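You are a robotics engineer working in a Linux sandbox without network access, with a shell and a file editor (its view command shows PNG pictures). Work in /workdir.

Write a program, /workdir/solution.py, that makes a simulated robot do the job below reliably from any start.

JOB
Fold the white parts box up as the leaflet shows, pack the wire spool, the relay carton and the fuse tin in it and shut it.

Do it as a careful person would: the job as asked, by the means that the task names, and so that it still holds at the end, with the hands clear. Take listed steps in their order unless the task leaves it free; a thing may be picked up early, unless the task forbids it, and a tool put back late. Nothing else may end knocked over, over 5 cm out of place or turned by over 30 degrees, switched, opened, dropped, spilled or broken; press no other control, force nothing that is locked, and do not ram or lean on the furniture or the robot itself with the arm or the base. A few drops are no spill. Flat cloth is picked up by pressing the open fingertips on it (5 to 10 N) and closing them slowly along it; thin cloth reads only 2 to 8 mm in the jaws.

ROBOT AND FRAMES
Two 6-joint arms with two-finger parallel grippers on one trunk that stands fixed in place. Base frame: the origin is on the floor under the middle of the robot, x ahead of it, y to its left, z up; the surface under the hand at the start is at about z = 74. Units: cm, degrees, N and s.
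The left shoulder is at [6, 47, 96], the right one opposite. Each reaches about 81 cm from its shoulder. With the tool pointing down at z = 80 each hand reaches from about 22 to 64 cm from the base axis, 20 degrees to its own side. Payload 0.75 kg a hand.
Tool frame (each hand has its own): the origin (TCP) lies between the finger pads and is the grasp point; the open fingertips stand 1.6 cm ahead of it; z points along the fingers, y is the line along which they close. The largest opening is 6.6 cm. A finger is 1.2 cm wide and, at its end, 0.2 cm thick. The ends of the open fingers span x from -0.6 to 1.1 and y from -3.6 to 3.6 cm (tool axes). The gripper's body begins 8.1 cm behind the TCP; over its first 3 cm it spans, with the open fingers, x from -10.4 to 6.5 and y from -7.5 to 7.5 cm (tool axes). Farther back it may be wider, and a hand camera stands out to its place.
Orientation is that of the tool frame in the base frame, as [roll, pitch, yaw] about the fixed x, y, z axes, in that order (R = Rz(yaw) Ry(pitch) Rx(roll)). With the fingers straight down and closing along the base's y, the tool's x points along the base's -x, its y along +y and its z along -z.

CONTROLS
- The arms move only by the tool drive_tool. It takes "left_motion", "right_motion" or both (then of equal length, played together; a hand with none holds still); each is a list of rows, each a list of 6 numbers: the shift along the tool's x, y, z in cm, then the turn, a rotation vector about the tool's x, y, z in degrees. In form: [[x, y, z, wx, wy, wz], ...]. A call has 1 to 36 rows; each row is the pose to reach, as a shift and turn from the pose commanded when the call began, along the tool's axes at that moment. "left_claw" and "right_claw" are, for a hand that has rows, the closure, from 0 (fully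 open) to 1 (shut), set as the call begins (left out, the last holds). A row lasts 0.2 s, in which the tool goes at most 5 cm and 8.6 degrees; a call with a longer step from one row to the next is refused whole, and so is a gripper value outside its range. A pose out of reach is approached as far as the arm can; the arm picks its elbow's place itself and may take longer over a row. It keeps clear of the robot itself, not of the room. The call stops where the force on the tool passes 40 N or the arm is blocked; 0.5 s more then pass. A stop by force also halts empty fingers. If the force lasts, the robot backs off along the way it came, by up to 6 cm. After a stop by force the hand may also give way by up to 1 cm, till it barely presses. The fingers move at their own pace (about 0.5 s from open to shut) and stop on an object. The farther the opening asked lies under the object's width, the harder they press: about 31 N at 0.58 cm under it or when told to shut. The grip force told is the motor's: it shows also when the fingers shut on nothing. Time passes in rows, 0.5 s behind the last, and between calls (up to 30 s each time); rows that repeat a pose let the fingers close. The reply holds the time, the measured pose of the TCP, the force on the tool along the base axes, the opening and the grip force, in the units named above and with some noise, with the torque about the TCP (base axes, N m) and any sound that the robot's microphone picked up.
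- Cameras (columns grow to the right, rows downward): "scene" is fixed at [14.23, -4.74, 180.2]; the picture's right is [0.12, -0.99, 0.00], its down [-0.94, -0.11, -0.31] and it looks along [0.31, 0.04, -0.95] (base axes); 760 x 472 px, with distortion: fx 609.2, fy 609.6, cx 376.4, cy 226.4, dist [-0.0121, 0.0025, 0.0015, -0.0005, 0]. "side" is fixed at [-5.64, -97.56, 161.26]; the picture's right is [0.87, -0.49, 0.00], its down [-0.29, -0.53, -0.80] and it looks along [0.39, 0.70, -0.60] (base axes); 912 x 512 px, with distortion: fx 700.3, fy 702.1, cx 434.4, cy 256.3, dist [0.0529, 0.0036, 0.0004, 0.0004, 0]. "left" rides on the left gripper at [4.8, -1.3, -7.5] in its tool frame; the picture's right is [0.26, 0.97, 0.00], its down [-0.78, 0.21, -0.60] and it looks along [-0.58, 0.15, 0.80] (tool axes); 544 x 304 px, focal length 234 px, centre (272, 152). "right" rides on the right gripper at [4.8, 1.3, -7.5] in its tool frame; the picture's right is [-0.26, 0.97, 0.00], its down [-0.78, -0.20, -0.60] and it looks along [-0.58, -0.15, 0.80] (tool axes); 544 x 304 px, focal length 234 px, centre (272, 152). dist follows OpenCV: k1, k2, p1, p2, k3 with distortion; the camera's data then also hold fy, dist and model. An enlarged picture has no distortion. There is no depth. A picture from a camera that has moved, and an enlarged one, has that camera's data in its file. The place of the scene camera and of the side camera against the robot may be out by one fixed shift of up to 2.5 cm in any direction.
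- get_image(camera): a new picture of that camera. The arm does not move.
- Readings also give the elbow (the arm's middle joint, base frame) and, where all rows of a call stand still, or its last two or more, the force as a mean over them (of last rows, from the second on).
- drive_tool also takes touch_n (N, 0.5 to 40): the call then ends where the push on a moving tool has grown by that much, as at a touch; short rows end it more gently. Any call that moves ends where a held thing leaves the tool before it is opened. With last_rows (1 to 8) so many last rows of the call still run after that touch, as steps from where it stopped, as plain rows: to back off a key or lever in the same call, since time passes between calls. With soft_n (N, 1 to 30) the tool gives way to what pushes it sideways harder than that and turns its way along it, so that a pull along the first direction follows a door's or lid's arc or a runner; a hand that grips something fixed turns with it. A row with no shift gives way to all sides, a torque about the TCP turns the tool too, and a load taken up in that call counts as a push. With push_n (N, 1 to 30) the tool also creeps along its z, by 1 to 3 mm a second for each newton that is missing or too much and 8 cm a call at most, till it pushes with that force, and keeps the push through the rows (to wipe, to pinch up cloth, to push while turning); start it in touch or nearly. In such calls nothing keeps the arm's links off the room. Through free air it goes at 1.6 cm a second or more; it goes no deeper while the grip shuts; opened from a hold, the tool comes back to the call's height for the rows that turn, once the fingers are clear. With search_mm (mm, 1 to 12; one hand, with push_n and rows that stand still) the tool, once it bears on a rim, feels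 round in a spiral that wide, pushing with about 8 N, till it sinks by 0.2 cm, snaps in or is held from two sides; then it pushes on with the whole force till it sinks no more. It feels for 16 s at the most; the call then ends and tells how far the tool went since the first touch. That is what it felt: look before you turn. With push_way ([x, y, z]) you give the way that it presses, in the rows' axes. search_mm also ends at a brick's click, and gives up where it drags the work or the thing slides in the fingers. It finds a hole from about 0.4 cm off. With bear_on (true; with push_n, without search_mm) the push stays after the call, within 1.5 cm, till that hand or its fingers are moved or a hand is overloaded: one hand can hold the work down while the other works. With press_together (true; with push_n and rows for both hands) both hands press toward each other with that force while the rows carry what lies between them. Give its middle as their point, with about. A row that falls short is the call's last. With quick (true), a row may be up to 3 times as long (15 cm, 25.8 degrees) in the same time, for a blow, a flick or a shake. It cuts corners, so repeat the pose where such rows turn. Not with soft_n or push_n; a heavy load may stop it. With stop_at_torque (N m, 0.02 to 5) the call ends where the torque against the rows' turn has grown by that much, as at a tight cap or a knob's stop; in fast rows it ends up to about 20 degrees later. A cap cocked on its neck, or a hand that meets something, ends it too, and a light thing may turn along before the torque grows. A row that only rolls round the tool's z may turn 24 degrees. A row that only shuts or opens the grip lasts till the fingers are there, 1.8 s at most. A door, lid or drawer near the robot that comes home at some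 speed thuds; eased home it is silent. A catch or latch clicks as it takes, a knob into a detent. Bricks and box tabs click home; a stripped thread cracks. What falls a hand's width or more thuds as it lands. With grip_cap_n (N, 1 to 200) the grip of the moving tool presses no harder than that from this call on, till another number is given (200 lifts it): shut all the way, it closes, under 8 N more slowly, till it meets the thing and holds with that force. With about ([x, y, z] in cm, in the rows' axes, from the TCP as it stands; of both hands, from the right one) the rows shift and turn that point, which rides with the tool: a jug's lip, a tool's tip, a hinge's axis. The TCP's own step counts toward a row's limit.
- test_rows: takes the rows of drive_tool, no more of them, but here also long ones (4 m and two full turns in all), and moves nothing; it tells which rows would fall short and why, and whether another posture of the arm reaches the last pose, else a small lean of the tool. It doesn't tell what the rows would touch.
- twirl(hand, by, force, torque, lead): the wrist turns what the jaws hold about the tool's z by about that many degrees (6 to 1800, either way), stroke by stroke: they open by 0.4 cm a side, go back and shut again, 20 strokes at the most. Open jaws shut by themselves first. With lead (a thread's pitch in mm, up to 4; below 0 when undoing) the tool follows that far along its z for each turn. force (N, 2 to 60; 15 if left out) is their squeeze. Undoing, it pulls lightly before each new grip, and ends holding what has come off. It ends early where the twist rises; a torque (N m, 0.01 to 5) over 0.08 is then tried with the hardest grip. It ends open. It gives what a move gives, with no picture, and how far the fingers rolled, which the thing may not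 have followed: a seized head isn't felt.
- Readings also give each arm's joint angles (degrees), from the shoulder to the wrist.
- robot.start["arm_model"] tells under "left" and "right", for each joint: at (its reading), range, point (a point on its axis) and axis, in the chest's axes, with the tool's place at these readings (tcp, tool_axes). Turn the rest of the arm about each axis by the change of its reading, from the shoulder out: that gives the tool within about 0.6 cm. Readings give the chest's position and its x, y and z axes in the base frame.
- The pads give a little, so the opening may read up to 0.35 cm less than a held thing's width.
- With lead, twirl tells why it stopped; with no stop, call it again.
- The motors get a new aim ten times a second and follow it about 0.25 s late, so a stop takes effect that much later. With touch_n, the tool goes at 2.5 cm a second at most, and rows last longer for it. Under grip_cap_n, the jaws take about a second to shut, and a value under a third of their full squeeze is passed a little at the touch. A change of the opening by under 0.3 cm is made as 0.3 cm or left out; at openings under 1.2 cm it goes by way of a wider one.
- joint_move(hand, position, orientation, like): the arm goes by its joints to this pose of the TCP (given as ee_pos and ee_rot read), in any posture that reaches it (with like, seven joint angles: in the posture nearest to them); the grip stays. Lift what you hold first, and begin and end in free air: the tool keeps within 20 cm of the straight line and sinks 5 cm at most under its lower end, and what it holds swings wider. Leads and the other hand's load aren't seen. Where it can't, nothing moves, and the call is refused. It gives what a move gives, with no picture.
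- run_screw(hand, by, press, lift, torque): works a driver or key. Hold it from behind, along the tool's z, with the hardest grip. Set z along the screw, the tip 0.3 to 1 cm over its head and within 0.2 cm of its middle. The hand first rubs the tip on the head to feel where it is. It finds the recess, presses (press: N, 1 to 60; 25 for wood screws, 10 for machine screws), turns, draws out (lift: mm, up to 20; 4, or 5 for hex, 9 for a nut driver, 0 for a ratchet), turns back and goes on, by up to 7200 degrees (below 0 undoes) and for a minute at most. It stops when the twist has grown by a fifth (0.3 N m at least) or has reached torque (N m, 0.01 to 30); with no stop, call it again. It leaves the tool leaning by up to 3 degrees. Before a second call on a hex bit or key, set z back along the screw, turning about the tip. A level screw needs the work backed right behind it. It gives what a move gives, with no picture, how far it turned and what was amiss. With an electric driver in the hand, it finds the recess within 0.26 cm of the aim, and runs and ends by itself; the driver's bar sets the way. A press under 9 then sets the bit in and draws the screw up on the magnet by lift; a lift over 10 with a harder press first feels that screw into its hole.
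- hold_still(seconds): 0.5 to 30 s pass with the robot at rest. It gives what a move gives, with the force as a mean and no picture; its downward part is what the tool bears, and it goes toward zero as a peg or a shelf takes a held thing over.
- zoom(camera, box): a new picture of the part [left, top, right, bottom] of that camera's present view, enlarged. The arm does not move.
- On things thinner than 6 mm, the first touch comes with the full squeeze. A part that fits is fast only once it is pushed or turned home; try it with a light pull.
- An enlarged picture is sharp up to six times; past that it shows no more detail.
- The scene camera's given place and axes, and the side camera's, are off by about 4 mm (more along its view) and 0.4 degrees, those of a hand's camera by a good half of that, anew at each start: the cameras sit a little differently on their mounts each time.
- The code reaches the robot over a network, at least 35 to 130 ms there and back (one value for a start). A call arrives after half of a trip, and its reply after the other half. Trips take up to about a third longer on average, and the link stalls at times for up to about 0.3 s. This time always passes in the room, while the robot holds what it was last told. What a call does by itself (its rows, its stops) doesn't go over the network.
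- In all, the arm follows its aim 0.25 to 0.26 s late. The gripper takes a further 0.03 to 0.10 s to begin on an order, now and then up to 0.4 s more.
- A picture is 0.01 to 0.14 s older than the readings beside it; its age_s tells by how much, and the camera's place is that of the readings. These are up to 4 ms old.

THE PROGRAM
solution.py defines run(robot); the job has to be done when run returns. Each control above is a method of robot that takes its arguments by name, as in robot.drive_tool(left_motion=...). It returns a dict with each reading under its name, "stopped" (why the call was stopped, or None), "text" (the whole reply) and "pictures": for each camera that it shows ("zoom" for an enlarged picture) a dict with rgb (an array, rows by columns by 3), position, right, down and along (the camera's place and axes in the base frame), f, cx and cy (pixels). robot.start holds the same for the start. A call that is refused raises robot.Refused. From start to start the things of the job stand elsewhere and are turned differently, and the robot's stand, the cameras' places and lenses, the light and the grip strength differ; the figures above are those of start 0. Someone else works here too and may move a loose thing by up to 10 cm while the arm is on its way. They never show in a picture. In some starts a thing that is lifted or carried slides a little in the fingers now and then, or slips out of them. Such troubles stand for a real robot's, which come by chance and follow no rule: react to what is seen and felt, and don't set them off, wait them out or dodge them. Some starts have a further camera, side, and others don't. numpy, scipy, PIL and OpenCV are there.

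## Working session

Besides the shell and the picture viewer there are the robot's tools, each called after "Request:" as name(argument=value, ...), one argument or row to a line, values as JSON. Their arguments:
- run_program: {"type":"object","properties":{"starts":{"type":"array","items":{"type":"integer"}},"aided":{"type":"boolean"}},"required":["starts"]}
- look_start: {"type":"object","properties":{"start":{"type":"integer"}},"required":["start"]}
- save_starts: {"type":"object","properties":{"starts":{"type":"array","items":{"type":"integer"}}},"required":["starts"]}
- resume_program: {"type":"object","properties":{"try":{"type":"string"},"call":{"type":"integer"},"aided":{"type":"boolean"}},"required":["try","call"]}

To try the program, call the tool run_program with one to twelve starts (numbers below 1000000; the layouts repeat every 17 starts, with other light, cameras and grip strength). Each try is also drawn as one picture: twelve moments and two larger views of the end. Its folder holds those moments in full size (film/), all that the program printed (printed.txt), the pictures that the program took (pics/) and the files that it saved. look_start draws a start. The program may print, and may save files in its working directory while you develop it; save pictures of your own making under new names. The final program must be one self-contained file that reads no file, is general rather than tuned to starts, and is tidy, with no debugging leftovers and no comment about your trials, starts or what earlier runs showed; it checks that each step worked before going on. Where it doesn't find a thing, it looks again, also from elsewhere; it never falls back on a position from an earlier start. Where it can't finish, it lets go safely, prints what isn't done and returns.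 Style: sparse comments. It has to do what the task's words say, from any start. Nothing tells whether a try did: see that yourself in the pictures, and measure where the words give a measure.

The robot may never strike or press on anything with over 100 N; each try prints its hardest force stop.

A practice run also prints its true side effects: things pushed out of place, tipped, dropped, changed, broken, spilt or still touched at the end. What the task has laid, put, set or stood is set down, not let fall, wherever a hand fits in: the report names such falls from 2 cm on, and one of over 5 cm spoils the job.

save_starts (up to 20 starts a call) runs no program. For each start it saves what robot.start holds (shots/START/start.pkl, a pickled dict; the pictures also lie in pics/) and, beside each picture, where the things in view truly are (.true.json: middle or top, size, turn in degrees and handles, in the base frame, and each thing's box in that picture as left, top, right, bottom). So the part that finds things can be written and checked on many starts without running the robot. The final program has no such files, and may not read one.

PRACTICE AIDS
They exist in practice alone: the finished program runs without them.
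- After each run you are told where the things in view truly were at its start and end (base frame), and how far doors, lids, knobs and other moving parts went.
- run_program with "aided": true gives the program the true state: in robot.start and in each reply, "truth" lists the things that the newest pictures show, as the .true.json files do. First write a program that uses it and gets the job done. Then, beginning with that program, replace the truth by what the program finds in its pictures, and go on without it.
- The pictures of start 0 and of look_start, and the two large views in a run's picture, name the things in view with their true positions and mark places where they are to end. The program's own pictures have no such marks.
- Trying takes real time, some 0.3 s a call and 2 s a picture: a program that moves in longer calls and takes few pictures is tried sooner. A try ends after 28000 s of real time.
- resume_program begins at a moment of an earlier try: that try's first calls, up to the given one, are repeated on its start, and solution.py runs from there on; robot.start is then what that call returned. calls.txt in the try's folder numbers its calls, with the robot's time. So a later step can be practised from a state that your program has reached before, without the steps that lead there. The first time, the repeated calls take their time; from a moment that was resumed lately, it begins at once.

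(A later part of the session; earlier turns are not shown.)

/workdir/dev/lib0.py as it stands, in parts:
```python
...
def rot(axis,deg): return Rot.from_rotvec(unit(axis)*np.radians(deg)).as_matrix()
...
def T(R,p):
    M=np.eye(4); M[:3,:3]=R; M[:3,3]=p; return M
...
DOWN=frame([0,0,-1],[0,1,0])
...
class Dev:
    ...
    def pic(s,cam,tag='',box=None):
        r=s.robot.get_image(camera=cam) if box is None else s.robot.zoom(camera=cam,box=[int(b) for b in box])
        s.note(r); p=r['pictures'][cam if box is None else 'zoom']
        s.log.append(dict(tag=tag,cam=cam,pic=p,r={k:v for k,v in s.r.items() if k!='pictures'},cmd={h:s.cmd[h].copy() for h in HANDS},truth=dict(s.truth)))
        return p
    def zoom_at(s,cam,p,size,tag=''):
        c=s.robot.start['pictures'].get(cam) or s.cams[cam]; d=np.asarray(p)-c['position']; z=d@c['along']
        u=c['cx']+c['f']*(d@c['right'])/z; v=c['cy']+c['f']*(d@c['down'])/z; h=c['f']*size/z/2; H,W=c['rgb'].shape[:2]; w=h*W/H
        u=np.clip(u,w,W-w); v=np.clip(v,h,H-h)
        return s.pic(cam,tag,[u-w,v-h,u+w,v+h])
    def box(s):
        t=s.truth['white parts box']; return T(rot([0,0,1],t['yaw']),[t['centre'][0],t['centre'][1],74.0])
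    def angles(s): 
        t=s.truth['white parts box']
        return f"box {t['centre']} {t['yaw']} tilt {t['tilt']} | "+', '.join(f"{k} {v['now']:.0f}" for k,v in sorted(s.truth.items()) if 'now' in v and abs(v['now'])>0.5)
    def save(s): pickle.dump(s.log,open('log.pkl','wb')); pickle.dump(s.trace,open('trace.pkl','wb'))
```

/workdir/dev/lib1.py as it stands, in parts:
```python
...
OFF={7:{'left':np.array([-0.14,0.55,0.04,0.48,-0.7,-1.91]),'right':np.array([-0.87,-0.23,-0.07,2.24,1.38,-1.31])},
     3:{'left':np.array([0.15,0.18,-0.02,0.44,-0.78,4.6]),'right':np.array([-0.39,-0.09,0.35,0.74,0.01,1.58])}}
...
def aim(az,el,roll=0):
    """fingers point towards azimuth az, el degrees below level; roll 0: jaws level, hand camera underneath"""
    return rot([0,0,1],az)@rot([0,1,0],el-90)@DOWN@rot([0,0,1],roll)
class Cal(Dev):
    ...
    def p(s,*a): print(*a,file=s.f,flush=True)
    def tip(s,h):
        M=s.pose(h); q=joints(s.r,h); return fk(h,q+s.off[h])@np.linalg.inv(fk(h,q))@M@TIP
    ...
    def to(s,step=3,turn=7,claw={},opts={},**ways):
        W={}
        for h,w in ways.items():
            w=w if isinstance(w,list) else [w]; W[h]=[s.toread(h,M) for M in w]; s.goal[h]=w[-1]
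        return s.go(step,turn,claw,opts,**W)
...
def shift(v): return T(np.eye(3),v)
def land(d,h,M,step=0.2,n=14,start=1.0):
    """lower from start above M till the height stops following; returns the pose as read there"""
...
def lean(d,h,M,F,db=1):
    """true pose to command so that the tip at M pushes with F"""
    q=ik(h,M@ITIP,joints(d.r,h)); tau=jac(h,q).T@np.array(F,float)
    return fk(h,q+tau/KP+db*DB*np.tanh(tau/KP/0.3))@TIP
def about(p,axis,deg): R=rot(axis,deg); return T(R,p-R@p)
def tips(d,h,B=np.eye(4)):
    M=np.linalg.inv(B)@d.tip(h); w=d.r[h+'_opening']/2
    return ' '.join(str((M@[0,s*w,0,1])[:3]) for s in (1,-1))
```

```bash
cd /workdir; cat dev/flat.py; cat dev/e9.py; cat dev/mont.py; cat mk.sh dev/mk.sh 2>/dev/null; nproc; free -g
```

```text
from lib0 import *
from scipy.optimize import least_squares
from scipy.ndimage import map_coordinates
HALF=[(0,-18.85),(2.9,-18.85),(3.05,-19.15),(6.25,-19.15),(6.4,-18.85),(8.1,-18.85),(8.4,-13.1),(8.82,-13.1),None,(9.0,-13.35),(12.8,-13.35),(13.8,-11.3),(13.8,-7.4),None,(14.0,-7.4),(14.0,7.4),None,(13.8,7.4),(13.8,11.3),(12.8,13.35),(9.0,13.35),None,(8.9,13.9),(10.0,14.5),(11.6,16.5),(12.7,18.7),(12.7,25.0),(8.3,26.7),None,(7.75,27.4),(6.6,31.85),(0,31.85)]
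def samples(half=HALF,step=0.5):
    P=[];N=[];I=[]
    for s in (1,-1):
        for k,(a,b) in enumerate(zip(half,half[1:])):
            if a is None or b is None: continue
            a=np.array(a,float);b=np.array(b,float);L=np.linalg.norm(b-a)
            if L<0.9: continue
            n=np.array([(b-a)[1],-(b-a)[0]])/L
            for t in np.arange(0.35,L-0.3,step):
                p=a+(b-a)*t/L; P.append([s*p[0],p[1],0]); N.append([s*n[0],n[1],0]); I.append((k,t/L))
    return np.array(P),np.array(N),np.array(I)
def cam_pose(p): return T(np.column_stack([p['right'],p['down'],p['along']]),p['position'])
def proj(p,C,P):
    d=(P-C[:3,3])@C[:3,:3]; z=np.maximum(d[:,2],0.5); x=d[:,0]/z; y=d[:,1]/z
    if 'dist' in p:
        k1,k2,p1,p2,k3=p['dist']; r=x*x+y*y; g=1+k1*r+k2*r*r
        x,y=x*g+2*p1*x*y+p2*(r+2*x*x),y*g+p1*(r+2*y*y)+2*p2*x*y
    return np.column_stack([p['cx']+p['f']*x-0.5,p['cy']+p.get('fy',p['f'])*y-0.5])
def find(p,C,P,N,rad):
    im=p['rgb'].astype('f4'); H,W=im.shape[:2]
    b=cv2.GaussianBlur(im[...,2],(0,0),0.7); mx=im.max(2)
    u=proj(p,C,P); tg=proj(p,C,P+np.cross([0,0,1],N)*0.1)-u; n=np.column_stack([tg[:,1],-tg[:,0]]); n/=np.linalg.norm(n,axis=1)[:,None]+1e-9
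    n*=np.sign(((proj(p,C,P+N*0.1)-u)*n).sum(1))[:,None]
    s=np.arange(-rad-3,rad+3.1,0.5); xy=u[:,None]+n[:,None]*s[None,:,None]
    v=map_coordinates(b,[xy[...,1],xy[...,0]],order=1,mode='nearest'); m=map_coordinates(mx,[xy[...,1],xy[...,0]],order=1,mode='nearest')
    g=v[:,:-2]-v[:,2:]; g[:,:5]=0; g[:,-5:]=0; k=g.argmax(1); r=np.arange(len(k))
    k=np.clip(k,5,g.shape[1]-6); a,bb,c=g[r,k-1],g[r,k],g[r,k+1]; off=s[k+1]+0.25*(a-c)/np.minimum(a-2*bb+c,-1e-6)
    out=m[r,np.minimum(k+12,len(s)-1)]; ins=v[r,k-4]
    ok=(bb>10)&(out>0.3*ins)&(ins>60)&(u[:,0]>4)&(u[:,0]<W-4)&(u[:,1]>4)&(u[:,1]<H-4)&(((P-C[:3,3])@C[:3,2])>2)&(np.abs(off)<rad)
    return u+n*off[:,None],n,ok
def upd(C,x): return C@T(cv2.Rodrigues(x[3:])[0],x[:3])
def fit(p,B,P,N,C=None,rads=(30,20,10,5,3,3)):
    C=cam_pose(p) if C is None else C; Pw=P@B[:3,:3].T+B[:3,3]; Nw=N@B[:3,:3].T; C0=C.copy()
    for rad in rads:
        q,n,ok=find(p,C,Pw,Nw,rad)
        f=lambda x:np.r_[((proj(p,upd(C,x),Pw[ok])-q[ok])*n[ok]).sum(1),(upd(C,x)[:3,3]-C0[:3,3])*(1 if rad>8 else .1)]
        r=least_squares(f,np.zeros(6),loss='cauchy',f_scale=rad/6); C=upd(C,r.x)
    return C,q,n,ok,r.fun[:-3]
def run(robot):
    d=Cal(robot,OFF[7]); B=d.box(); BR=B[:3,:3]; h='right'
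    def bp(x,y,z): return (B@[x,y,z,1])[:3]
    def sh(): d.p(tips(d,h,B),(BR.T@d.r[h+'_ft_force']).round(0),d.r[h+'_opening'],d.r[h+'_gripper_force'],d.angles())
    RR=rot(BR[:,1],2.0)@aim(82,85)
    d.to(left=T(DOWN,[33,30,100]),right=T(RR,bp(11.1,3,8)),claw={'left':1,'right':0})
    M=land(d,h,T(RR,bp(11.1,3,0.5))); d.pic(h); sh()
    A=bp(8.0,3,0.3); G=T(RR,M[:3,3]); G[:3,3]=M[:3,3]
    d.to(right=lean(d,h,G,[0,0,-18])); d.pic(h); sh()
    d.to(right=[d.goal[h]]*8,claw={h:1},opts=dict(grip_cap_n=12)); d.pic(h); sh()
    for a in (4,8,12,16,20,25,30,40):
        d.to(right=lean(d,h,about(A,-BR[:,1],a)@G,[0,0,-18]),turn=4); d.pic(h); sh()
        if d.r[h+'_opening']<5: break
    d.zoom_at('scene',bp(12,3,2),25)
    d.to(right=shift([0,0,5])@d.goal[h],claw={h:0}); d.pic(h); sh()
    d.save()
import cv2,numpy as np,sys,glob
def mont(ims,cols,w=None,out='/workdir/v/m.png',labels=None):
    ims=[cv2.imread(i) if isinstance(i,str) else i for i in ims]
    w=w or ims[0].shape[1]; h=int(w*0.622)
    o=[]
    for k,i in enumerate(ims):
        s=min(w/i.shape[1],h/i.shape[0]); j=cv2.resize(i,None,fx=s,fy=s,interpolation=cv2.INTER_AREA if s<1 else cv2.INTER_CUBIC); c=np.zeros((h,w,3),np.uint8); c[:j.shape[0],:j.shape[1]]=j[:h,:w]
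        if labels: cv2.putText(c,str(labels[k]),(4,16),0,0.5,(0,255,0),1)
        o.append(c)
    while len(o)%cols: o.append(o[0]*0)
    cv2.imwrite(out,np.vstack([np.hstack(o[r:r+cols]) for r in range(0,len(o),cols)]))
def gam(i,g): return (255*(i/255.)**g).astype(np.uint8)
if __name__=='__main__':
    run=glob.glob(f'/workdir/runs/{int(sys.argv[1]):03d}_*')[0]; cols=int(sys.argv[2]); w=int(sys.argv[3]); g=float(sys.argv[4])
    fs=sorted(glob.glob(run+'/pics/*.png'))
    if len(sys.argv)>5:
        sel=[]
        for a in sys.argv[5:]:
            if a.isdigit(): sel+=[f for f in fs if int(f.split('/')[-1].split('_')[0])==int(a)]
            elif '-' in a: lo,hi=map(int,a.split('-')); sel+=[f for f in fs if lo<=int(f.split('/')[-1].split('_')[0])<=hi]
            else: sel+=[f for f in fs if a in f.split('/')[-1] and not f.split('/')[-1].startswith('000')]
        fs=sel
    mont([gam(cv2.imread(f),g) for f in fs],cols,w,labels=[f.split('/')[-1][:-4] for f in fs])
#!/bin/bash
cd /workdir/dev; cat lib0.py lib1.py "$@" > ../solution.py
2
               total        used        free      shared  buff/cache   available
Mem:               3           0           3           0           0           3
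Swap:              0           0           0
```

View /workdir/start0/pics/000_scene.png

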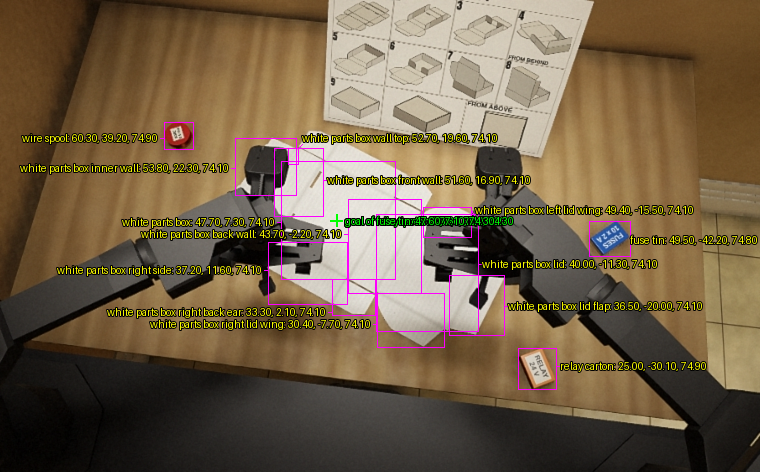

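```bash
cd /workdir; ls runs/002_start7/pics runs/003_start7/pics v; cat shots/7/pics/*scene*.true.json | head -c 6000
```

```text
runs/002_start7/pics:
000_left.json
000_left.png
000_right.json
000_right.png
000_scene.json
000_scene.png
000_side.json
000_side.png
002_scene.json
002_scene.png
003_zoom.json
003_zoom.png
004_zoom.json
004_zoom.png
005_zoom.json
005_zoom.png
006_zoom.json
006_zoom.png
007_zoom.json
007_zoom.png
008_zoom.json
008_zoom.png
009_zoom.json
009_zoom.png
010_zoom.json
010_zoom.png
011_side.json
011_side.png

runs/003_start7/pics:
000_left.json
000_left.png
000_right.json
000_right.png
000_scene.json
000_scene.png
000_side.json
000_side.png
002_scene.json
002_scene.png
003_side.json
003_side.png
004_zoom.json
004_zoom.png
005_zoom.json
005_zoom.png
007_zoom.json
007_zoom.png
008_zoom.json
008_zoom.png
009_right.json
009_right.png
012_zoom.json
012_zoom.png
013_zoom.json
013_zoom.png
014_right.json
014_right.png
016_zoom.json
016_zoom.png
017_zoom.json
017_zoom.png
018_right.json
018_right.png
021_zoom.json
021_zoom.png
022_zoom.json
022_zoom.png
023_right.json
023_right.png
025_zoom.json
025_zoom.png
026_zoom.json
026_zoom.png
027_right.json
027_right.png

v:
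blank.png
leaf.png
m.png
m0.png
m1.png
{"time_s": 0.0, "things": [{"name": "white parts box", "centre": [46.0, -1.4, 74.1], "size": [17.3, 15.3, 0.3], "yaw": 172.0, "tilt": 0, "foot_top_z": [74.0, 74.3], "box": [375, 223, 454, 305]}, {"name": "wire spool", "centre": [38.2, 43.4, 74.9], "size": [4.8, 4.8, 1.8], "yaw": 162.0, "tilt": 0, "foot_top_z": [74.0, 75.8]}, {"name": "white parts box inside", "top": [45.9, -1.6, 74.3], "size": [14.6, 11.6], "yaw": 172.0}, {"name": "relay carton", "centre": [58.8, -34.5, 74.9], "size": [5.6, 4.0, 1.9], "yaw": 71.0, "tilt": 0, "foot_top_z": [74.0, 75.9]}, {"name": "fuse tin", "centre": [65.6, -20.0, 74.8], "size": [6.1, 3.7, 1.7], "yaw": 46.0, "tilt": 0, "foot_top_z": [74.0, 75.7], "box": [480, 174, 509, 200]}, {"name": "white parts box right front ear", "centre": [36.2, 10.3, 74.1], "handles": [[37.0, 12.5, 74.1]], "moves": "turns", "axis": [0.99, -0.14, 0.0], "pivot": [35.7, 7.4, 74.1], "now": -0.0, "shut_open": [90.0, 0.0], "box": [346, 289, 376, 315]}, {"name": "white parts box right lid wing", "centre": [32.9, -20.2, 74.1], "handles": [[31.1, -21.2, 74.1]], "moves": "turns", "axis": [0.14, 0.99, 0.0], "pivot": [35.0, -20.2, 74.1], "now": 0.0, "shut_open": [90.0, 0.0], "box": [471, 306, 531, 335]}, {"name": "white parts box lid", "centre": [43.1, -21.4, 74.1], "moves": "turns", "axis": [-0.99, 0.14, 0.0], "pivot": [44.1, -14.3, 74.1], "now": 0.0, "shut_open": [90.0, 0.0], "box": [469, 238, 539, 317]}, {"name": "white parts box right side", "centre": [34.8, 0.2, 74.1], "moves": "turns", "axis": [0.14, 0.99, 0.0], "pivot": [37.4, -0.2, 74.1], "now": -0.0, "shut_open": [90.0, 0.0], "box": [372, 293, 443, 327]}, {"name": "white parts box lid flap", "centre": [41.8, -30.6, 74.1], "handles": [[41.6, -32.1, 74.1]], "moves": "turns", "axis":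 [-0.99, 0.14, 0.0], "pivot": [42.1, -28.4, 74.1], "now": 0.0, "shut_open": [90.0, 0.0], "box": [535, 251, 559, 315]}, {"name": "white parts box wall top", "centre": [47.9, 11.7, 74.1], "moves": "turns", "axis": [0.99, -0.14, 0.0], "pivot": [47.8, 11.4, 74.1], "now": -0.0, "shut_open": [90.0, 0.0], "box": [349, 220, 365, 288]}, {"name": "white parts box front wall", "centre": [47.4, 8.8, 74.1], "moves": "turns", "axis": [0.99, -0.14, 0.0], "pivot": [47.0, 6.1, 74.1], "now": -0.0, "shut_open": [90.0, 0.0], "box": [351, 219, 388, 293]}, {"name": "white parts box right back ear", "centre": [33.3, -10.0, 74.1], "handles": [[33.4, -12.3, 74.1]], "moves": "turns", "axis": [-0.99, 0.14, 0.0], "pivot": [33.7, -7.1, 74.1], "now": 0.0, "shut_open": [90.0, 0.0], "box": [440, 305, 470, 329]}, {"name": "white parts box inner wall", "centre": [48.3, 14.7, 74.1], "handles": [[48.5, 16.4, 74.1]], "moves": "turns", "axis": [0.99, -0.14, 0.0], "pivot": [47.9, 12.1, 74.1], "now": -0.0, "shut_open": [90.0, 0.0], "box": [327, 219, 362, 287]}, {"name": "white parts box back wall", "centre": [44.5, -11.7, 74.1], "moves": "turns", "axis": [-0.99, 0.14, 0.0], "pivot": [44.9, -9.0, 74.1], "now": -0.0, "shut_open": [90.0, 0.0], "box": [444, 233, 477, 308]}, {"name": "white parts box left lid wing", "centre": [53.2, -23.1, 74.1], "handles": [[54.6, -24.6, 74.1]], "moves": "turns", "axis": [-0.14, -0.99, 0.0], "pivot": [51.2, -22.5, 74.1], "now": 0.0, "shut_open": [90.0, 0.0], "box": [480, 226, 536, 247]}]}
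```

View /workdir/v/leaf.png

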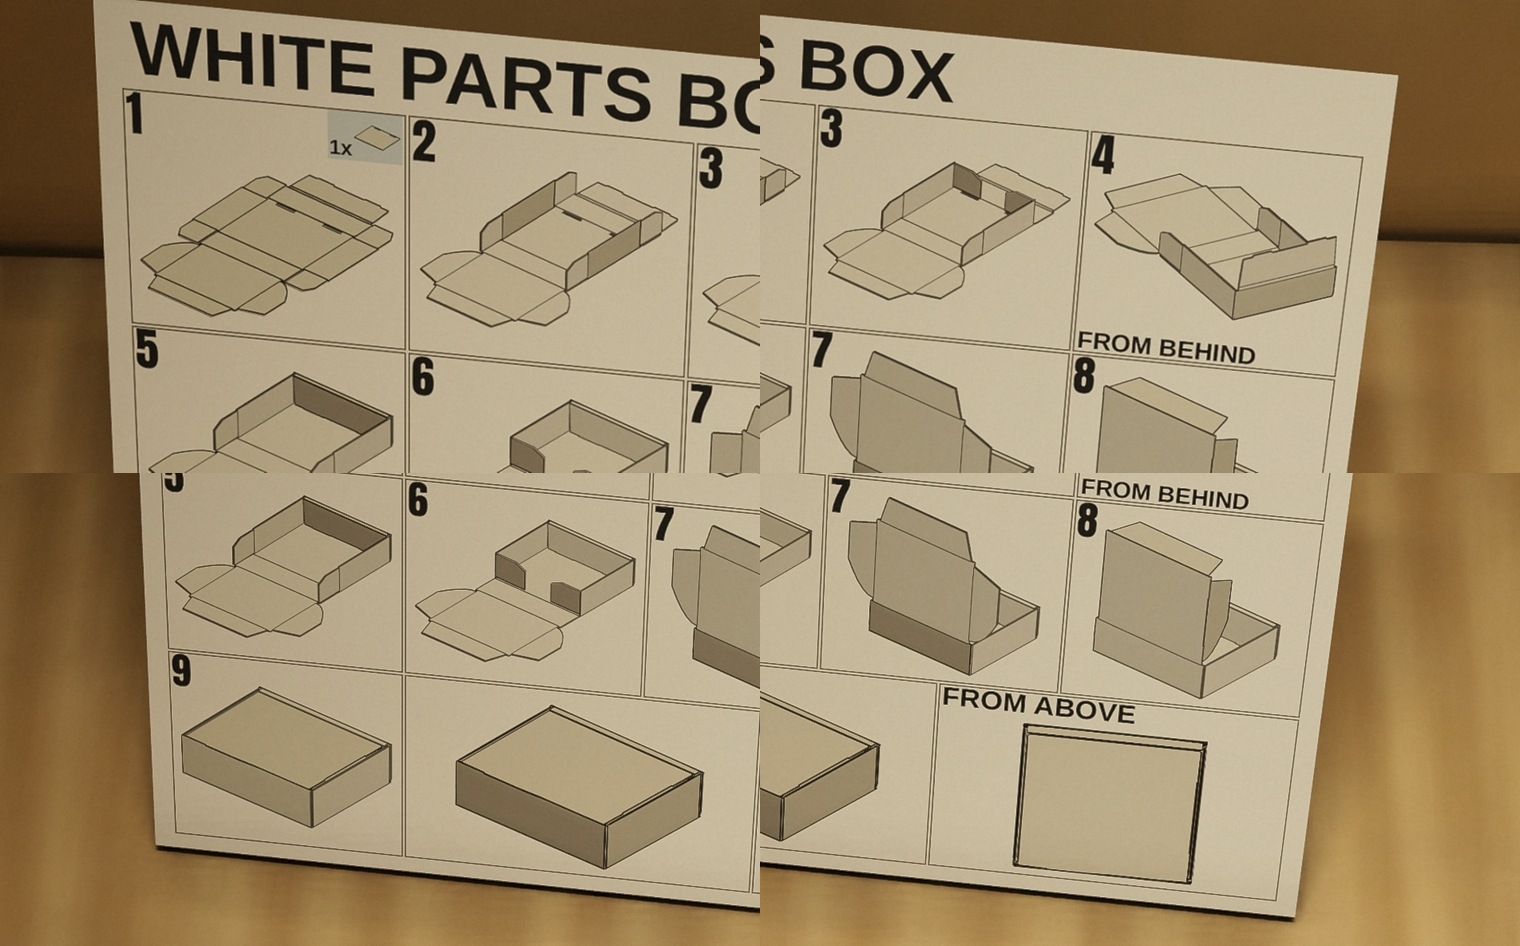

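View /workdir/v/blank.png

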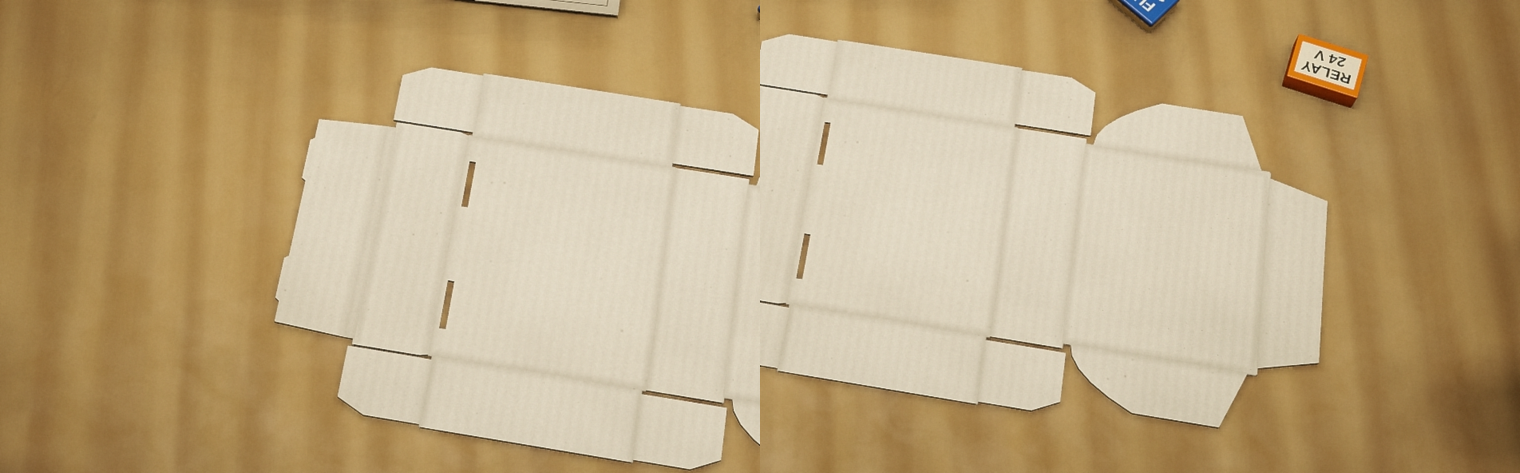

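View /workdir/runs/002_start7/pics/011_side.png

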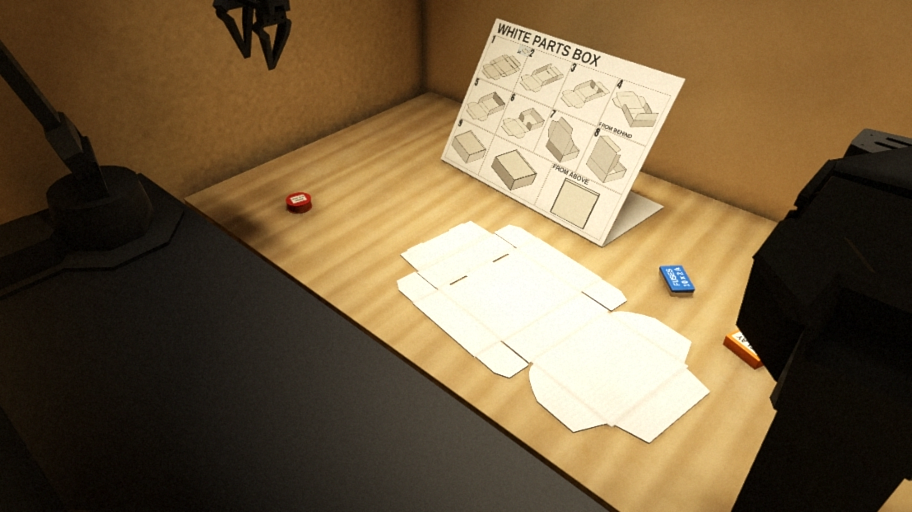

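```bash
cd /workdir; cat runs/012_start7/out.txt; python3 -m pip list 2>/dev/null | head -40; cat dev/kin.py; which gcc g++ cc
```

```text
[14.44  3.14  0.29] [7.85 3.18 0.57] [2. 5. 6.] 6.59 0.0 box [46.0, -1.4, 74.1] 172.0 tilt 0 | 
[14.45  3.16  0.29] [7.86 3.17 0.55] [-1. -4. 17.] 6.59 0.0 box [46.0, -1.4, 74.1] 172.0 tilt 0 | 
[14.28  3.24  0.29] [7.97 3.21 0.54] [ 0. -1. 19.] 6.32 10.1 box [45.9, -1.4, 74.1] 172.0 tilt 0 | 
[14.27  3.34  0.63] [7.99 3.24 0.56] [ 2. -1. 18.] 6.28 9.8 box [45.9, -1.4, 74.1] 172.0 tilt 0 | right side 4
[14.23  3.39  1.03] [7.97 3.23 0.57] [ 3.  0. 20.] 6.28 9.7 box [45.9, -1.4, 74.1] 172.0 tilt 0 | right side 8
[14.15  3.39  1.39] [7.97 3.22 0.56] [ 3.  0. 21.] 6.24 9.7 box [45.9, -1.4, 74.1] 172.0 tilt 0 | right side 12
[14.05  3.44  1.78] [7.97 3.22 0.57] [ 4.  1. 22.] 6.2 9.7 box [45.9, -1.4, 74.1] 172.0 tilt 0 | right side 16
[13.95  3.45  2.11] [7.99 3.22 0.57] [ 5.  1. 23.] 6.16 9.7 box [45.9, -1.4, 74.1] 172.0 tilt 0 | right side 20
[13.73  3.44  2.55] [7.95 3.21 0.56] [ 6.  3. 25.] 6.12 9.4 box [45.9, -1.4, 74.1] 172.0 tilt 0 | right side 25
[13.5   3.45  2.95] [7.95 3.21 0.57] [ 8.  5. 27.] 6.04 9.9 box [45.9, -1.4, 74.1] 172.0 tilt 0 | right side 30
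[12.45  3.33  3.43] [7.93 3.18 0.6 ] [ 7.  4. 29.] 5.34 0.0 box [45.9, -1.4, 74.1] 172.0 tilt 0 | right side 13
[12.1   5.32  4.27] [6.57 5.49 0.69] [-3. -5.  1.] 6.59 0.0 box [46.5, -3.1, 74.1] 174.0 tilt 0 | right side 13
from lib0 import *
SIGN={'left':np.array([-1,1,1,-1,1,-1]),'right':np.ones(6)}
def Rz(a): c,s=np.cos(a),np.sin(a); return np.array([[c,-s,0],[s,c,0],[0,0,1]])
def Ry(a): c,s=np.cos(a),np.sin(a); return np.array([[c,0,s],[0,1,0],[-s,0,c]])
def chain(h,q):
    a=np.radians(q*SIGN[h]); S=np.array([6,47. if h=='left' else -47.,96])
    R1=Rz(a[0]); R2=R1@Ry(a[1]); E=S+R2@[5.95,0,30]; R3=R2@Ry(a[2]); W=E+R3@[0,0,30]; R4=R3@Rz(a[3]); R5=R4@Ry(a[4]); R6=R5@Rz(a[5])
    return T(R6,W+R6[:,2]*19.97),np.array([S,S,E,W,W,W]),np.array([R1[:,2],R2[:,1],R3[:,1],R4[:,2],R5[:,1],R6[:,2]])*SIGN[h][:,None]
def fk(h,q): return chain(h,q)[0]
def torques(h,q):
    M,p,a=chain(h,q); g=np.array([0,0,-9.81])
    pts=[((p[1]+p[2])/2,0.9,1),((p[2]+p[3])/2,0.8,2),(p[3]+M[:3,2]*4,0.25,4),((M@[-2.5,0,-12,1])[:3],0.6,5)]
    return np.array([sum(np.cross(c-p[j],m*g)@a[j]/100 for c,m,k in pts if k>=j) for j in range(6)])
def joints(r,h): return np.array(r[h+'_joint angles'])[[0,1,3,4,5,6]]which: no gcc in (/usr/local/sbin:/usr/local/bin:/usr/sbin:/usr/bin:/sbin:/bin)
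which: no g++ in (/usr/local/sbin:/usr/local/bin:/usr/sbin:/usr/bin:/sbin:/bin)
which: no cc in (/usr/local/sbin:/usr/local/bin:/usr/sbin:/usr/bin:/sbin:/bin)
```

```bash
cd /workdir; python3 dev/mont.py 12 4 400 0.6 1-60; ls runs/012_start7/film
```

```text
00_0s.png
01_5s.png
02_5s.png
03_11s.png
04_11s.png
05_20s.png
06_20s.png
07_26s.png
08_26s.png
09_31s.png
10_31s.png
11_33s.png
```

View /workdir/v/m.png

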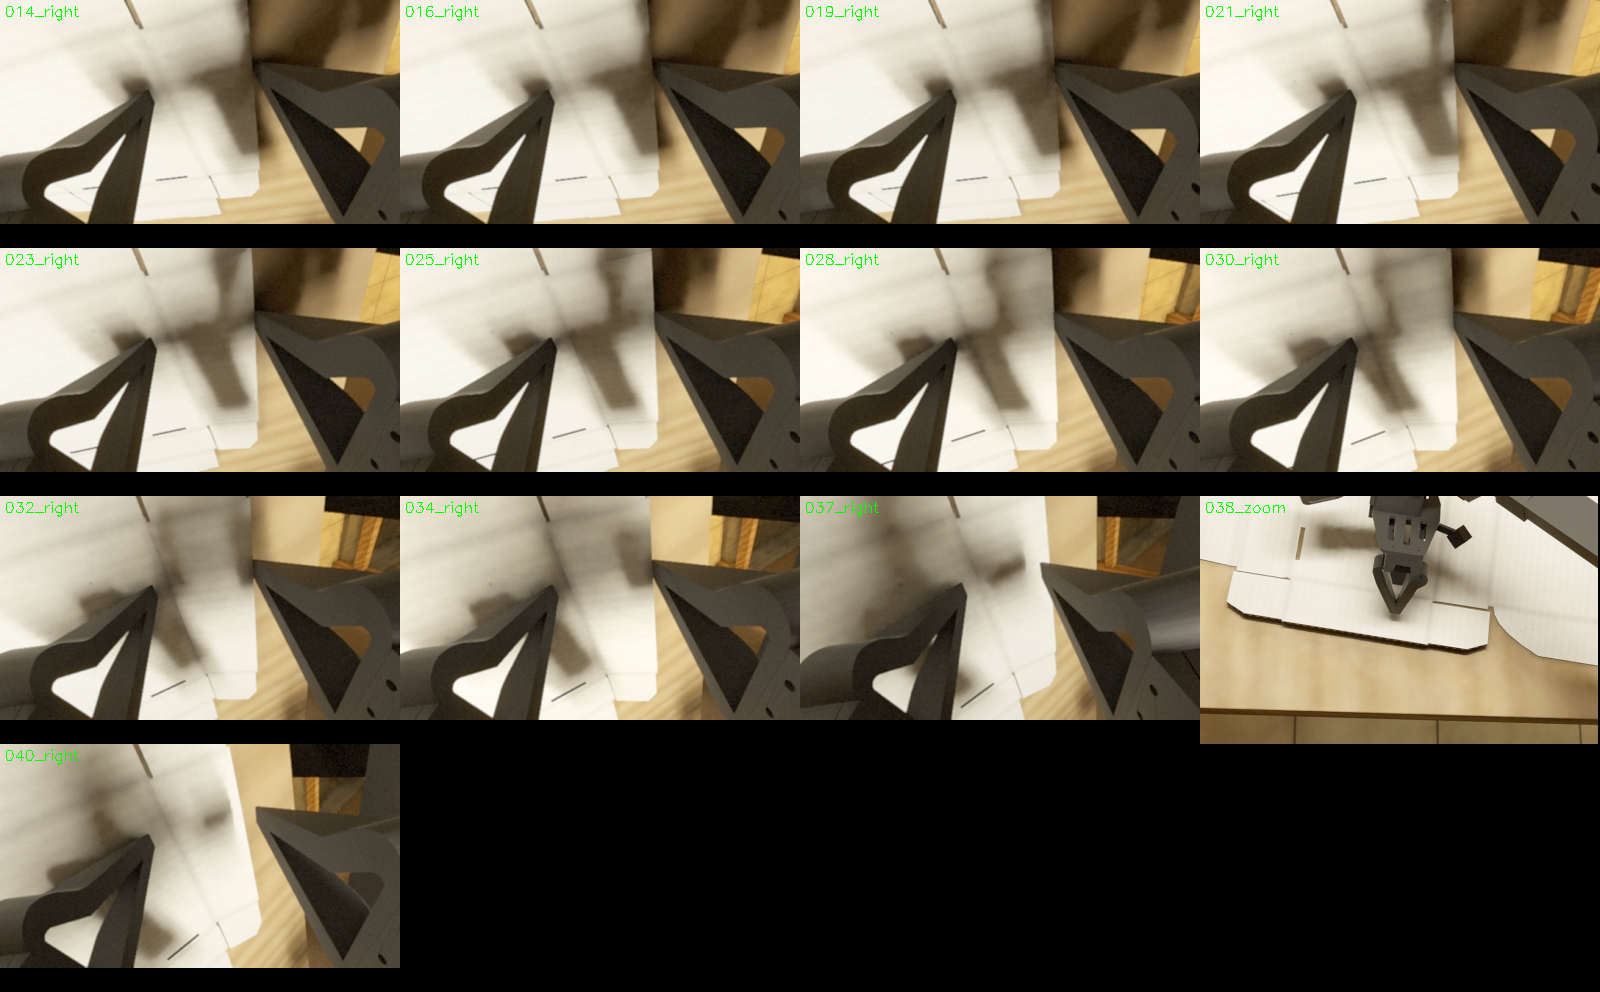

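```bash
cd /workdir/dev; cat > e10.py <<'E'
def run(robot):
    d=Cal(robot,OFF[7]); B=d.box(); BR=B[:3,:3]; h='right'
    def bp(x,y,z): return (B@[x,y,z,1])[:3]
    def sh(t=''):
        d.pic(h); d.p(t,d.r['time_s'],tips(d,h,B),(BR.T@d.r[h+'_ft_force']).round(0),d.r[h+'_opening'],d.r[h+'_gripper_force'],d.angles())
    d.to(left=T(DOWN,[33,30,100]),right=T(rot(BR[:,1],2.0)@aim(82,85),bp(11.2,3,8)),claw={'left':1,'right':0})
    M=land(d,h,T(rot(BR[:,1],2.0)@aim(82,85),bp(11.2,3,0.5))); sh('land')
    A=(M@[0,-3.3,0,1])[:3]
    def P(a,w,F=14,up=0):
        R=rot(-BR[:,1],a)@aim(82,85); G=T(R,A+R[:,1]*w/2+[0,0,up]); return lean(d,h,G,[0,0,-F]) if F else G
    d.to(right=P(-2,6.6,18)); w=6.6
    for k in range(3):
        d.to(right=[P(-2,w,18 if k==0 else 14)]*6,claw={h:1},opts=dict(grip_cap_n=12)); sh('squeeze'); w=d.r[h+'_opening']
        if w<1: break
        d.to(right=[P(a,w,18 if k==0 else 14) for a in (4,10,16,22,28)],turn=8.5); sh('rolled')
        w=min(6.6,d.r[h+'_opening']+0.6)
        d.to(right=[P(28,w,10)]+[P(a,w,10) for a in (28,22,16,10,4,0)],claw={h:1-w/6.6},turn=8.5); sh('back')
        w=w-0.5
    for w in np.arange(w,0,-1.0):
        d.to(right=[P(0,w,6)],claw={h:1-w/6.6}); sh('close')
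    d.to(right=[P(0,0.3,0,0.2)]*5,claw={h:1},opts=dict(grip_cap_n=30)); sh('clamp')
    d.zoom_at('scene',bp(8,3,2),40)
    G=d.goal[h]; H=d.tip(h)[:3,3]*[1,1,0]+[0,0,74.15]
    d.to(right=[G]*3,claw={h:0.5}); sh('open')
    for a in (15,30):
        d.to(right=[G]*5,claw={h:1}); sh('clamp')
        d.to(right=about(H,-BR[:,1],a)@G,turn=5); sh('over')
        d.to(right=G,turn=5); sh('ret')
        d.to(right=[G]*3,claw={h:0.5}); sh('open')
    d.to(right=[G]*5,claw={h:1}); sh('clamp')
    d.to(right=shift([0,0,8])@G); sh('lift'); d.pic('scene'); d.pic('side'); d.p(d.angles())
    d.to(right=G,step=1.5); sh('down')
    d.save()
E
./mk.sh e10.py
```

```text
(no output)
```

Request:
run_program(
  starts=[7],
  aided=true,
)

```text
start 7: the program ran to its end; ended at 69 s after 73 calls; force stops 0; side effects: none; picture: runs/013_start7/film.png
truly, at the start (base frame, cm): white parts box middle [46.0, -1.4, 74.1], turned 172.0 degrees; wire spool middle [38.2, 43.4, 74.9], turned 162.0 degrees; white parts box inside top [45.9, -1.6, 74.3], turned 172.0 degrees; relay carton middle [58.8, -34.5, 74.9], turned 71.0 degrees; fuse tin middle [65.6, -20.0, 74.8], turned 46.0 degrees; white parts box right front ear middle [36.2, 10.3, 74.1], turned to -0.0 degrees (shut 90.0, open 0.0); white parts box right lid wing middle [32.9, -20.2, 74.1], turned to 0.0 degrees (shut 90.0, open 0.0); white parts box lid middle [43.1, -21.4, 74.1], turned to 0.0 degrees (shut 90.0, open 0.0); white parts box right side middle [34.8, 0.2, 74.1], turned to -0.0 degrees (shut 90.0, open 0.0); white parts box lid flap middle [41.8, -30.6, 74.1], turned to 0.0 degrees (shut 90.0, open 0.0); white parts box wall top middle [47.9, 11.7, 74.1], turned to -0.0 degrees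 (shut 90.0, open 0.0); white parts box front wall middle [47.4, 8.8, 74.1], turned to -0.0 degrees (shut 90.0, open 0.0); white parts box right back ear middle [33.3, -10.0, 74.1], turned to 0.0 degrees (shut 90.0, open 0.0); white parts box inner wall middle [48.3, 14.7, 74.1], turned to -0.0 degrees (shut 90.0, open 0.0); white parts box back wall middle [44.5, -11.7, 74.1], turned to -0.0 degrees (shut 90.0, open 0.0); white parts box left lid wing middle [53.2, -23.1, 74.1], turned to 0.0 degrees (shut 90.0, open 0.0)
truly, at the end (base frame, cm): white parts box middle [54.3, -1.2, 74.1], turned 176.0 degrees; wire spool middle [38.2, 43.4, 74.9], turned 162.0 degrees; white parts box inside top [54.3, -1.4, 74.3], turned 176.0 degrees; relay carton middle [59.9, -34.9, 74.9], turned 60.0 degrees; fuse tin middle [68.7, -19.0, 74.8], turned 44.0 degrees; white parts box right side middle [43.4, -0.4, 75.5], turned to 30.4 degrees (shut 90.0, open 0.0); white parts box right back ear middle [42.6, -10.6, 75.5], turned to 0.0 degrees (shut 90.0, open 0.0); white parts box right front ear middle [44.1, 9.8, 75.5], turned to 0.0 degrees (shut 90.0, open 0.0); white parts box back wall middle [53.5, -11.5, 74.1], turned to 0.0 degrees (shut 90.0, open 0.0); white parts box right lid wing middle [42.6, -20.9, 74.2], turned to 0.2 degrees (shut 90.0, open 0.0); white parts box front wall middle [55.0, 9.1, 74.2], turned to 0.0 degrees (shut 90.0, open 0.0); white parts box wall top middle [55.3, 12.1, 74.2], turned to -0.0 degrees (shut 90.0, open 0.0); white parts box lid middle [52.8, -21.3, 74.1], turned to -0.0 degrees (shut 90.0, open 0.0); white parts box inner wall middle [55.5, 15.0, 74.2], turned to -0.0 degrees (shut 90.0, open 0.0); white parts box left side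 middle [65.6, -2.1, 74.2], turned to 0.1 degrees (shut 90.0, open 0.0); white parts box left back ear middle [64.8, -12.3, 74.2], turned to 0.1 degrees (shut 90.0, open 0.0)
truly, parts that move: white parts box right front ear turns from 90 (shut) to 0 (open) degrees: -0 at the start, -0 to -0 on the way, 0 at the end; white parts box right lid wing turns from 90 (shut) to 0 (open) degrees: 0 at the start, 0 to 0.2 on the way, 0.2 at the end; white parts box lid turns from 90 (shut) to 0 (open) degrees: 0 at the start, -0.2 to 0 on the way, -0 at the end; white parts box right side turns from 90 (shut) to 0 (open) degrees: -0 at the start, -0 to 56.2 on the way, 30.4 at the end; white parts box lid flap turns from 90 (shut) to 0 (open) degrees: 0 at the start, 0 to 0 on the way, 0 at the end; white parts box wall top turns from 90 (shut) to 0 (open) degrees: -0 at the start, -0.1 to -0 on the way, -0 at the end; white parts box front wall turns from 90 (shut) to 0 (open) degrees: -0 at the start, -0 to 0.8 on the way, 0 at the end; white parts box right back ear turns from 90 (shut) to 0 (open) degrees: 0 at the start, 0 to 0.1 on the way, 0 at the end
```

```bash
cd /workdir; cat $(ls -d runs/* | tail -1)/out.txt
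```

```text
land 13.1 [14.44  3.14  0.29] [7.86 3.17 0.58] [ 2.  6. 10.] 6.59 0.0 box [46.0, -1.4, 74.1] 172.0 tilt 0 | 
squeeze 20.8 [14.3   3.24  0.28] [7.98 3.19 0.53] [-1. -5. 19.] 6.32 9.3 box [45.9, -1.4, 74.1] 172.0 tilt 0 | 
rolled 22.7 [13.56  3.4   2.97] [7.97 3.18 0.57] [ 7.  4. 26.] 6.08 9.1 box [45.9, -1.4, 74.1] 172.0 tilt 0 | right side 30
back 24.9 [14.52  3.27  0.49] [7.97 3.18 0.54] [ 1. -1. 15.] 6.55 0.1 box [45.9, -1.4, 74.1] 172.0 tilt 0 | right side 9
squeeze 26.8 [14.21  3.27  0.29] [7.97 3.18 0.54] [ 0. -2. 16.] 6.24 9.8 box [45.9, -1.4, 74.1] 172.0 tilt 0 | right side 7
rolled 28.7 [13.37  3.35  3.02] [7.92 3.16 0.59] [ 5.  4. 22.] 5.97 9.3 box [45.9, -1.4, 74.1] 172.0 tilt 0 | right side 39
back 30.8 [14.47  3.24  0.54] [7.96 3.17 0.54] [ 1. -2. 15.] 6.51 0.1 box [45.9, -1.4, 74.1] 172.0 tilt 0 | right side 14
squeeze 32.8 [14.02  3.28  0.32] [7.94 3.19 0.55] [ 0. -2. 18.] 6.08 9.4 box [45.9, -1.4, 74.1] 172.0 tilt 0 | right side 13
rolled 34.6 [13.13  3.37  2.93] [7.93 3.16 0.62] [ 6.  3. 22.] 5.69 8.9 box [45.9, -1.4, 74.1] 172.0 tilt 0 | right side 45
back 36.7 [14.23  3.24  0.56] [7.99 3.17 0.58] [ 1. -2. 16.] 6.24 0.1 box [45.9, -1.4, 74.1] 172.0 tilt 0 | right side 19
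close 38.2 [13.93  3.26  0.53] [8.01 3.18 0.58] [1. 1. 9.] 5.93 0.1 box [45.9, -1.4, 74.1] 172.0 tilt 0 | right side 19
close 39.6 [13.79  3.27  0.57] [8.1  3.18 0.57] [ 3.  3. 14.] 5.69 9.7 box [45.9, -1.4, 74.1] 172.0 tilt 0 | right side 20
close 40.6 [13.76  3.27  0.54] [8.07 3.17 0.54] [ 8.  4. 14.] 5.69 10.0 box [45.9, -1.4, 74.1] 172.0 tilt 0 | right side 20
close 42.0 [13.34  3.11  0.57] [7.76 2.98 0.55] [ 6.  3. 14.] 5.58 10.0 box [46.4, -1.3, 74.1] 172.0 tilt 0 | right side 20
close 43.7 [12.82  2.91  0.58] [7.4  2.76 0.57] [ 5.  1. 12.] 5.42 8.4 box [46.9, -1.2, 74.1] 172.0 tilt 0 | front wall 1, right side 21
close 44.8 [12.57  2.83  0.59] [7.27 2.68 0.57] [ 6.  4. 13.] 5.3 10.1 box [47.2, -1.2, 74.1] 172.0 tilt 0 | front wall 1, right side 21
clamp 46.5 [8.61 2.06 3.  ] [7.44 2.05 3.03] [ 5.  7. 20.] 1.17 33.0 box [49.3, -1.1, 74.1] 170.0 tilt 0 | right side 56
  !! 49.4 ["right hand out of reach, approached as far as the arm can: row 1 (row 1: the arm can't take that pose from this posture; short by 0.0 cm and 5.0 degrees)"]
open 49.4 [7.97 2.04 3.8 ] [4.67 2.09 3.95] [-0. -2. -0.] 3.31 0.4 box [50.9, -1.4, 74.2] 170.0 tilt 0 | right side 44
clamp 51.4 [6.6  2.11 3.88] [6.17 2.11 3.9 ] [0. 1. 2.] 0.43 33.1 box [52.2, -1.7, 74.1] 171.0 tilt 0 | right side 45
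  !! 53.1 ['stopped in row 3 (right hand): the held thing left the tool; the commanded pose is now the measured one']
STOP stopped in row 3 (right hand): the held thing left the tool; the commanded pose is now the measured one
over 53.1 [8.24 2.9  0.89] [8.24 2.9  0.89] [-0. -3.  1.] 0.0 25.7 box [52.8, -1.5, 74.2] 173.0 tilt 0 | right side 27
ret 54.5 [8.21 3.08 0.31] [8.21 3.08 0.31] [-1. -5. -1.] 0.0 25.6 box [52.8, -1.5, 74.1] 173.0 tilt 0 | right side 30
open 56.1 [10.06  3.12  0.32] [6.78 3.1  0.31] [-1. -4. -1.] 3.28 0.0 box [53.9, -1.3, 74.1] 175.0 tilt 0 | right side 31
clamp 58.0 [8.22 3.22 0.32] [8.22 3.22 0.32] [-0. -2. -1.] 0.0 25.6 box [53.9, -1.3, 74.1] 175.0 tilt 0 | right side 31
over 60.0 [8.04 3.03 1.14] [8.04 3.03 1.14] [4. 5. 2.] 0.0 25.6 box [54.0, -1.2, 74.2] 175.0 tilt 0 | right side 29
ret 61.9 [8.04 3.19 0.33] [8.04 3.19 0.33] [-2. -4.  0.] 0.0 25.8 box [54.3, -1.2, 74.1] 176.0 tilt 0 | right side 30
open 63.5 [9.71 3.24 0.32] [6.4  3.23 0.32] [-2. -4. -2.] 3.31 0.1 box [54.3, -1.2, 74.1] 176.0 tilt 0 | right side 30
clamp 65.5 [8.13 3.36 0.3 ] [8.13 3.36 0.3 ] [-1. -1. -2.] 0.0 26.0 box [54.3, -1.2, 74.1] 176.0 tilt 0 | right side 30
lift 66.8 [8.3  3.5  7.71] [8.3  3.5  7.71] [-1.  1. -1.] 0.0 26.0 box [54.3, -1.2, 74.1] 176.0 tilt 0 | right side 30
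box [54.3, -1.2, 74.1] 176.0 tilt 0 | right side 30
down 69.1 [7.84 2.9  1.59] [7.84 2.9  1.59] [-0. -0.  2.] 0.0 25.8 box [54.3, -1.2, 74.1] 176.0 tilt 0 | right side 30
```

```bash
cd /workdir/dev; cat > e11.py <<'E'
def run(robot):
    d=Cal(robot,OFF[7]); B=d.box(); BR=B[:3,:3]; h='right'
    def bp(x,y,z): return (B@[x,y,z,1])[:3]
    def sh(t=''):
        d.pic(h); d.p(t,d.r['time_s'],tips(d,h,B),(BR.T@d.r[h+'_ft_force']).round(0),d.r[h+'_opening'],d.r[h+'_gripper_force'],d.angles()[:28],d.truth['right side']['now'])
    d.to(left=T(DOWN,[33,30,100]),right=T(rot(BR[:,1],2.0)@aim(82,85),bp(11.2,3,8)),claw={'left':1,'right':0})
    M=land(d,h,T(rot(BR[:,1],2.0)@aim(82,85),bp(11.2,3,0.5))); sh('land')
    A=(M@[0,-3.3,0,1])[:3]
    def P(a,w,F=14,up=0):
        R=rot(-BR[:,1],a)@aim(82,85); G=T(R,A+R[:,1]*w/2+[0,0,up]); return lean(d,h,G,[0,0,-F]) if F else G
    d.to(right=P(-2,6.6,18))
    d.to(right=[P(-2,6.4,18)]*5,claw={h:1},opts=dict(grip_cap_n=12)); sh('squeeze')
    d.to(right=[P(a,6.2,18) for a in (4,10,16,22,28)],turn=8.5); sh('rolled')
    d.to(right=[P(a,6.6,10) for a in (28,28)],claw={h:0},turn=8.5); sh('let go')
    d.to(right=[P(a,6.6,10) for a in (22,16,10,4,0)],claw={h:0},turn=8.5); sh('back')
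    d.to(right=[P(0,6.3,14)]*5,claw={h:1}); sh('squeeze')
    d.to(right=[P(a,6.2-a*0.014,12) for a in (6,12,18,24,30,36,42,48,54)],turn=8.5); sh('rolled')
    d.zoom_at('scene',bp(8,3,2),40)
    d.to(right=[P(a,6.6,8) for a in (54,54)],claw={h:0},turn=8.5); sh('let go')
    d.to(right=[P(a,6.6,0,0.5) for a in (48,40,32,24,16,8,0)],turn=8.5); sh('back')
    A=A-BR[:,0]*1.2
    d.to(right=[P(0,6.6,0,0.5),P(0,6.6,12)]); sh('land')
    for w in (6.0,5.5): d.to(right=P(0,w,12),claw={h:1-w/6.6}); sh('close')
    d.to(right=[P(0,5.5,12)]*4,claw={h:1}); sh('squeeze')
    for a,w in ((10,5),(20,4.3),(30,3.5),(40,2.8)):
        d.to(right=P(a,w,12),turn=5); sh('rolled')
    d.zoom_at('scene',bp(8,3,2),40)
    d.to(right=[P(40,6.6,8)]*2,claw={h:0},turn=8.5); sh('let go')
    robot.hold_still(seconds=10); sh('wait')
    d.to(right=[P(40,4,10)]*6,claw={h:0.6},turn=8.5); sh('again')
    robot.hold_still(seconds=20); sh('wait')
    d.to(right=[P(40,6.6,8)]*2,claw={h:0},turn=8.5); sh('let go')
    d.save()
E
./mk.sh e11.py
```

```text
(no output)
```

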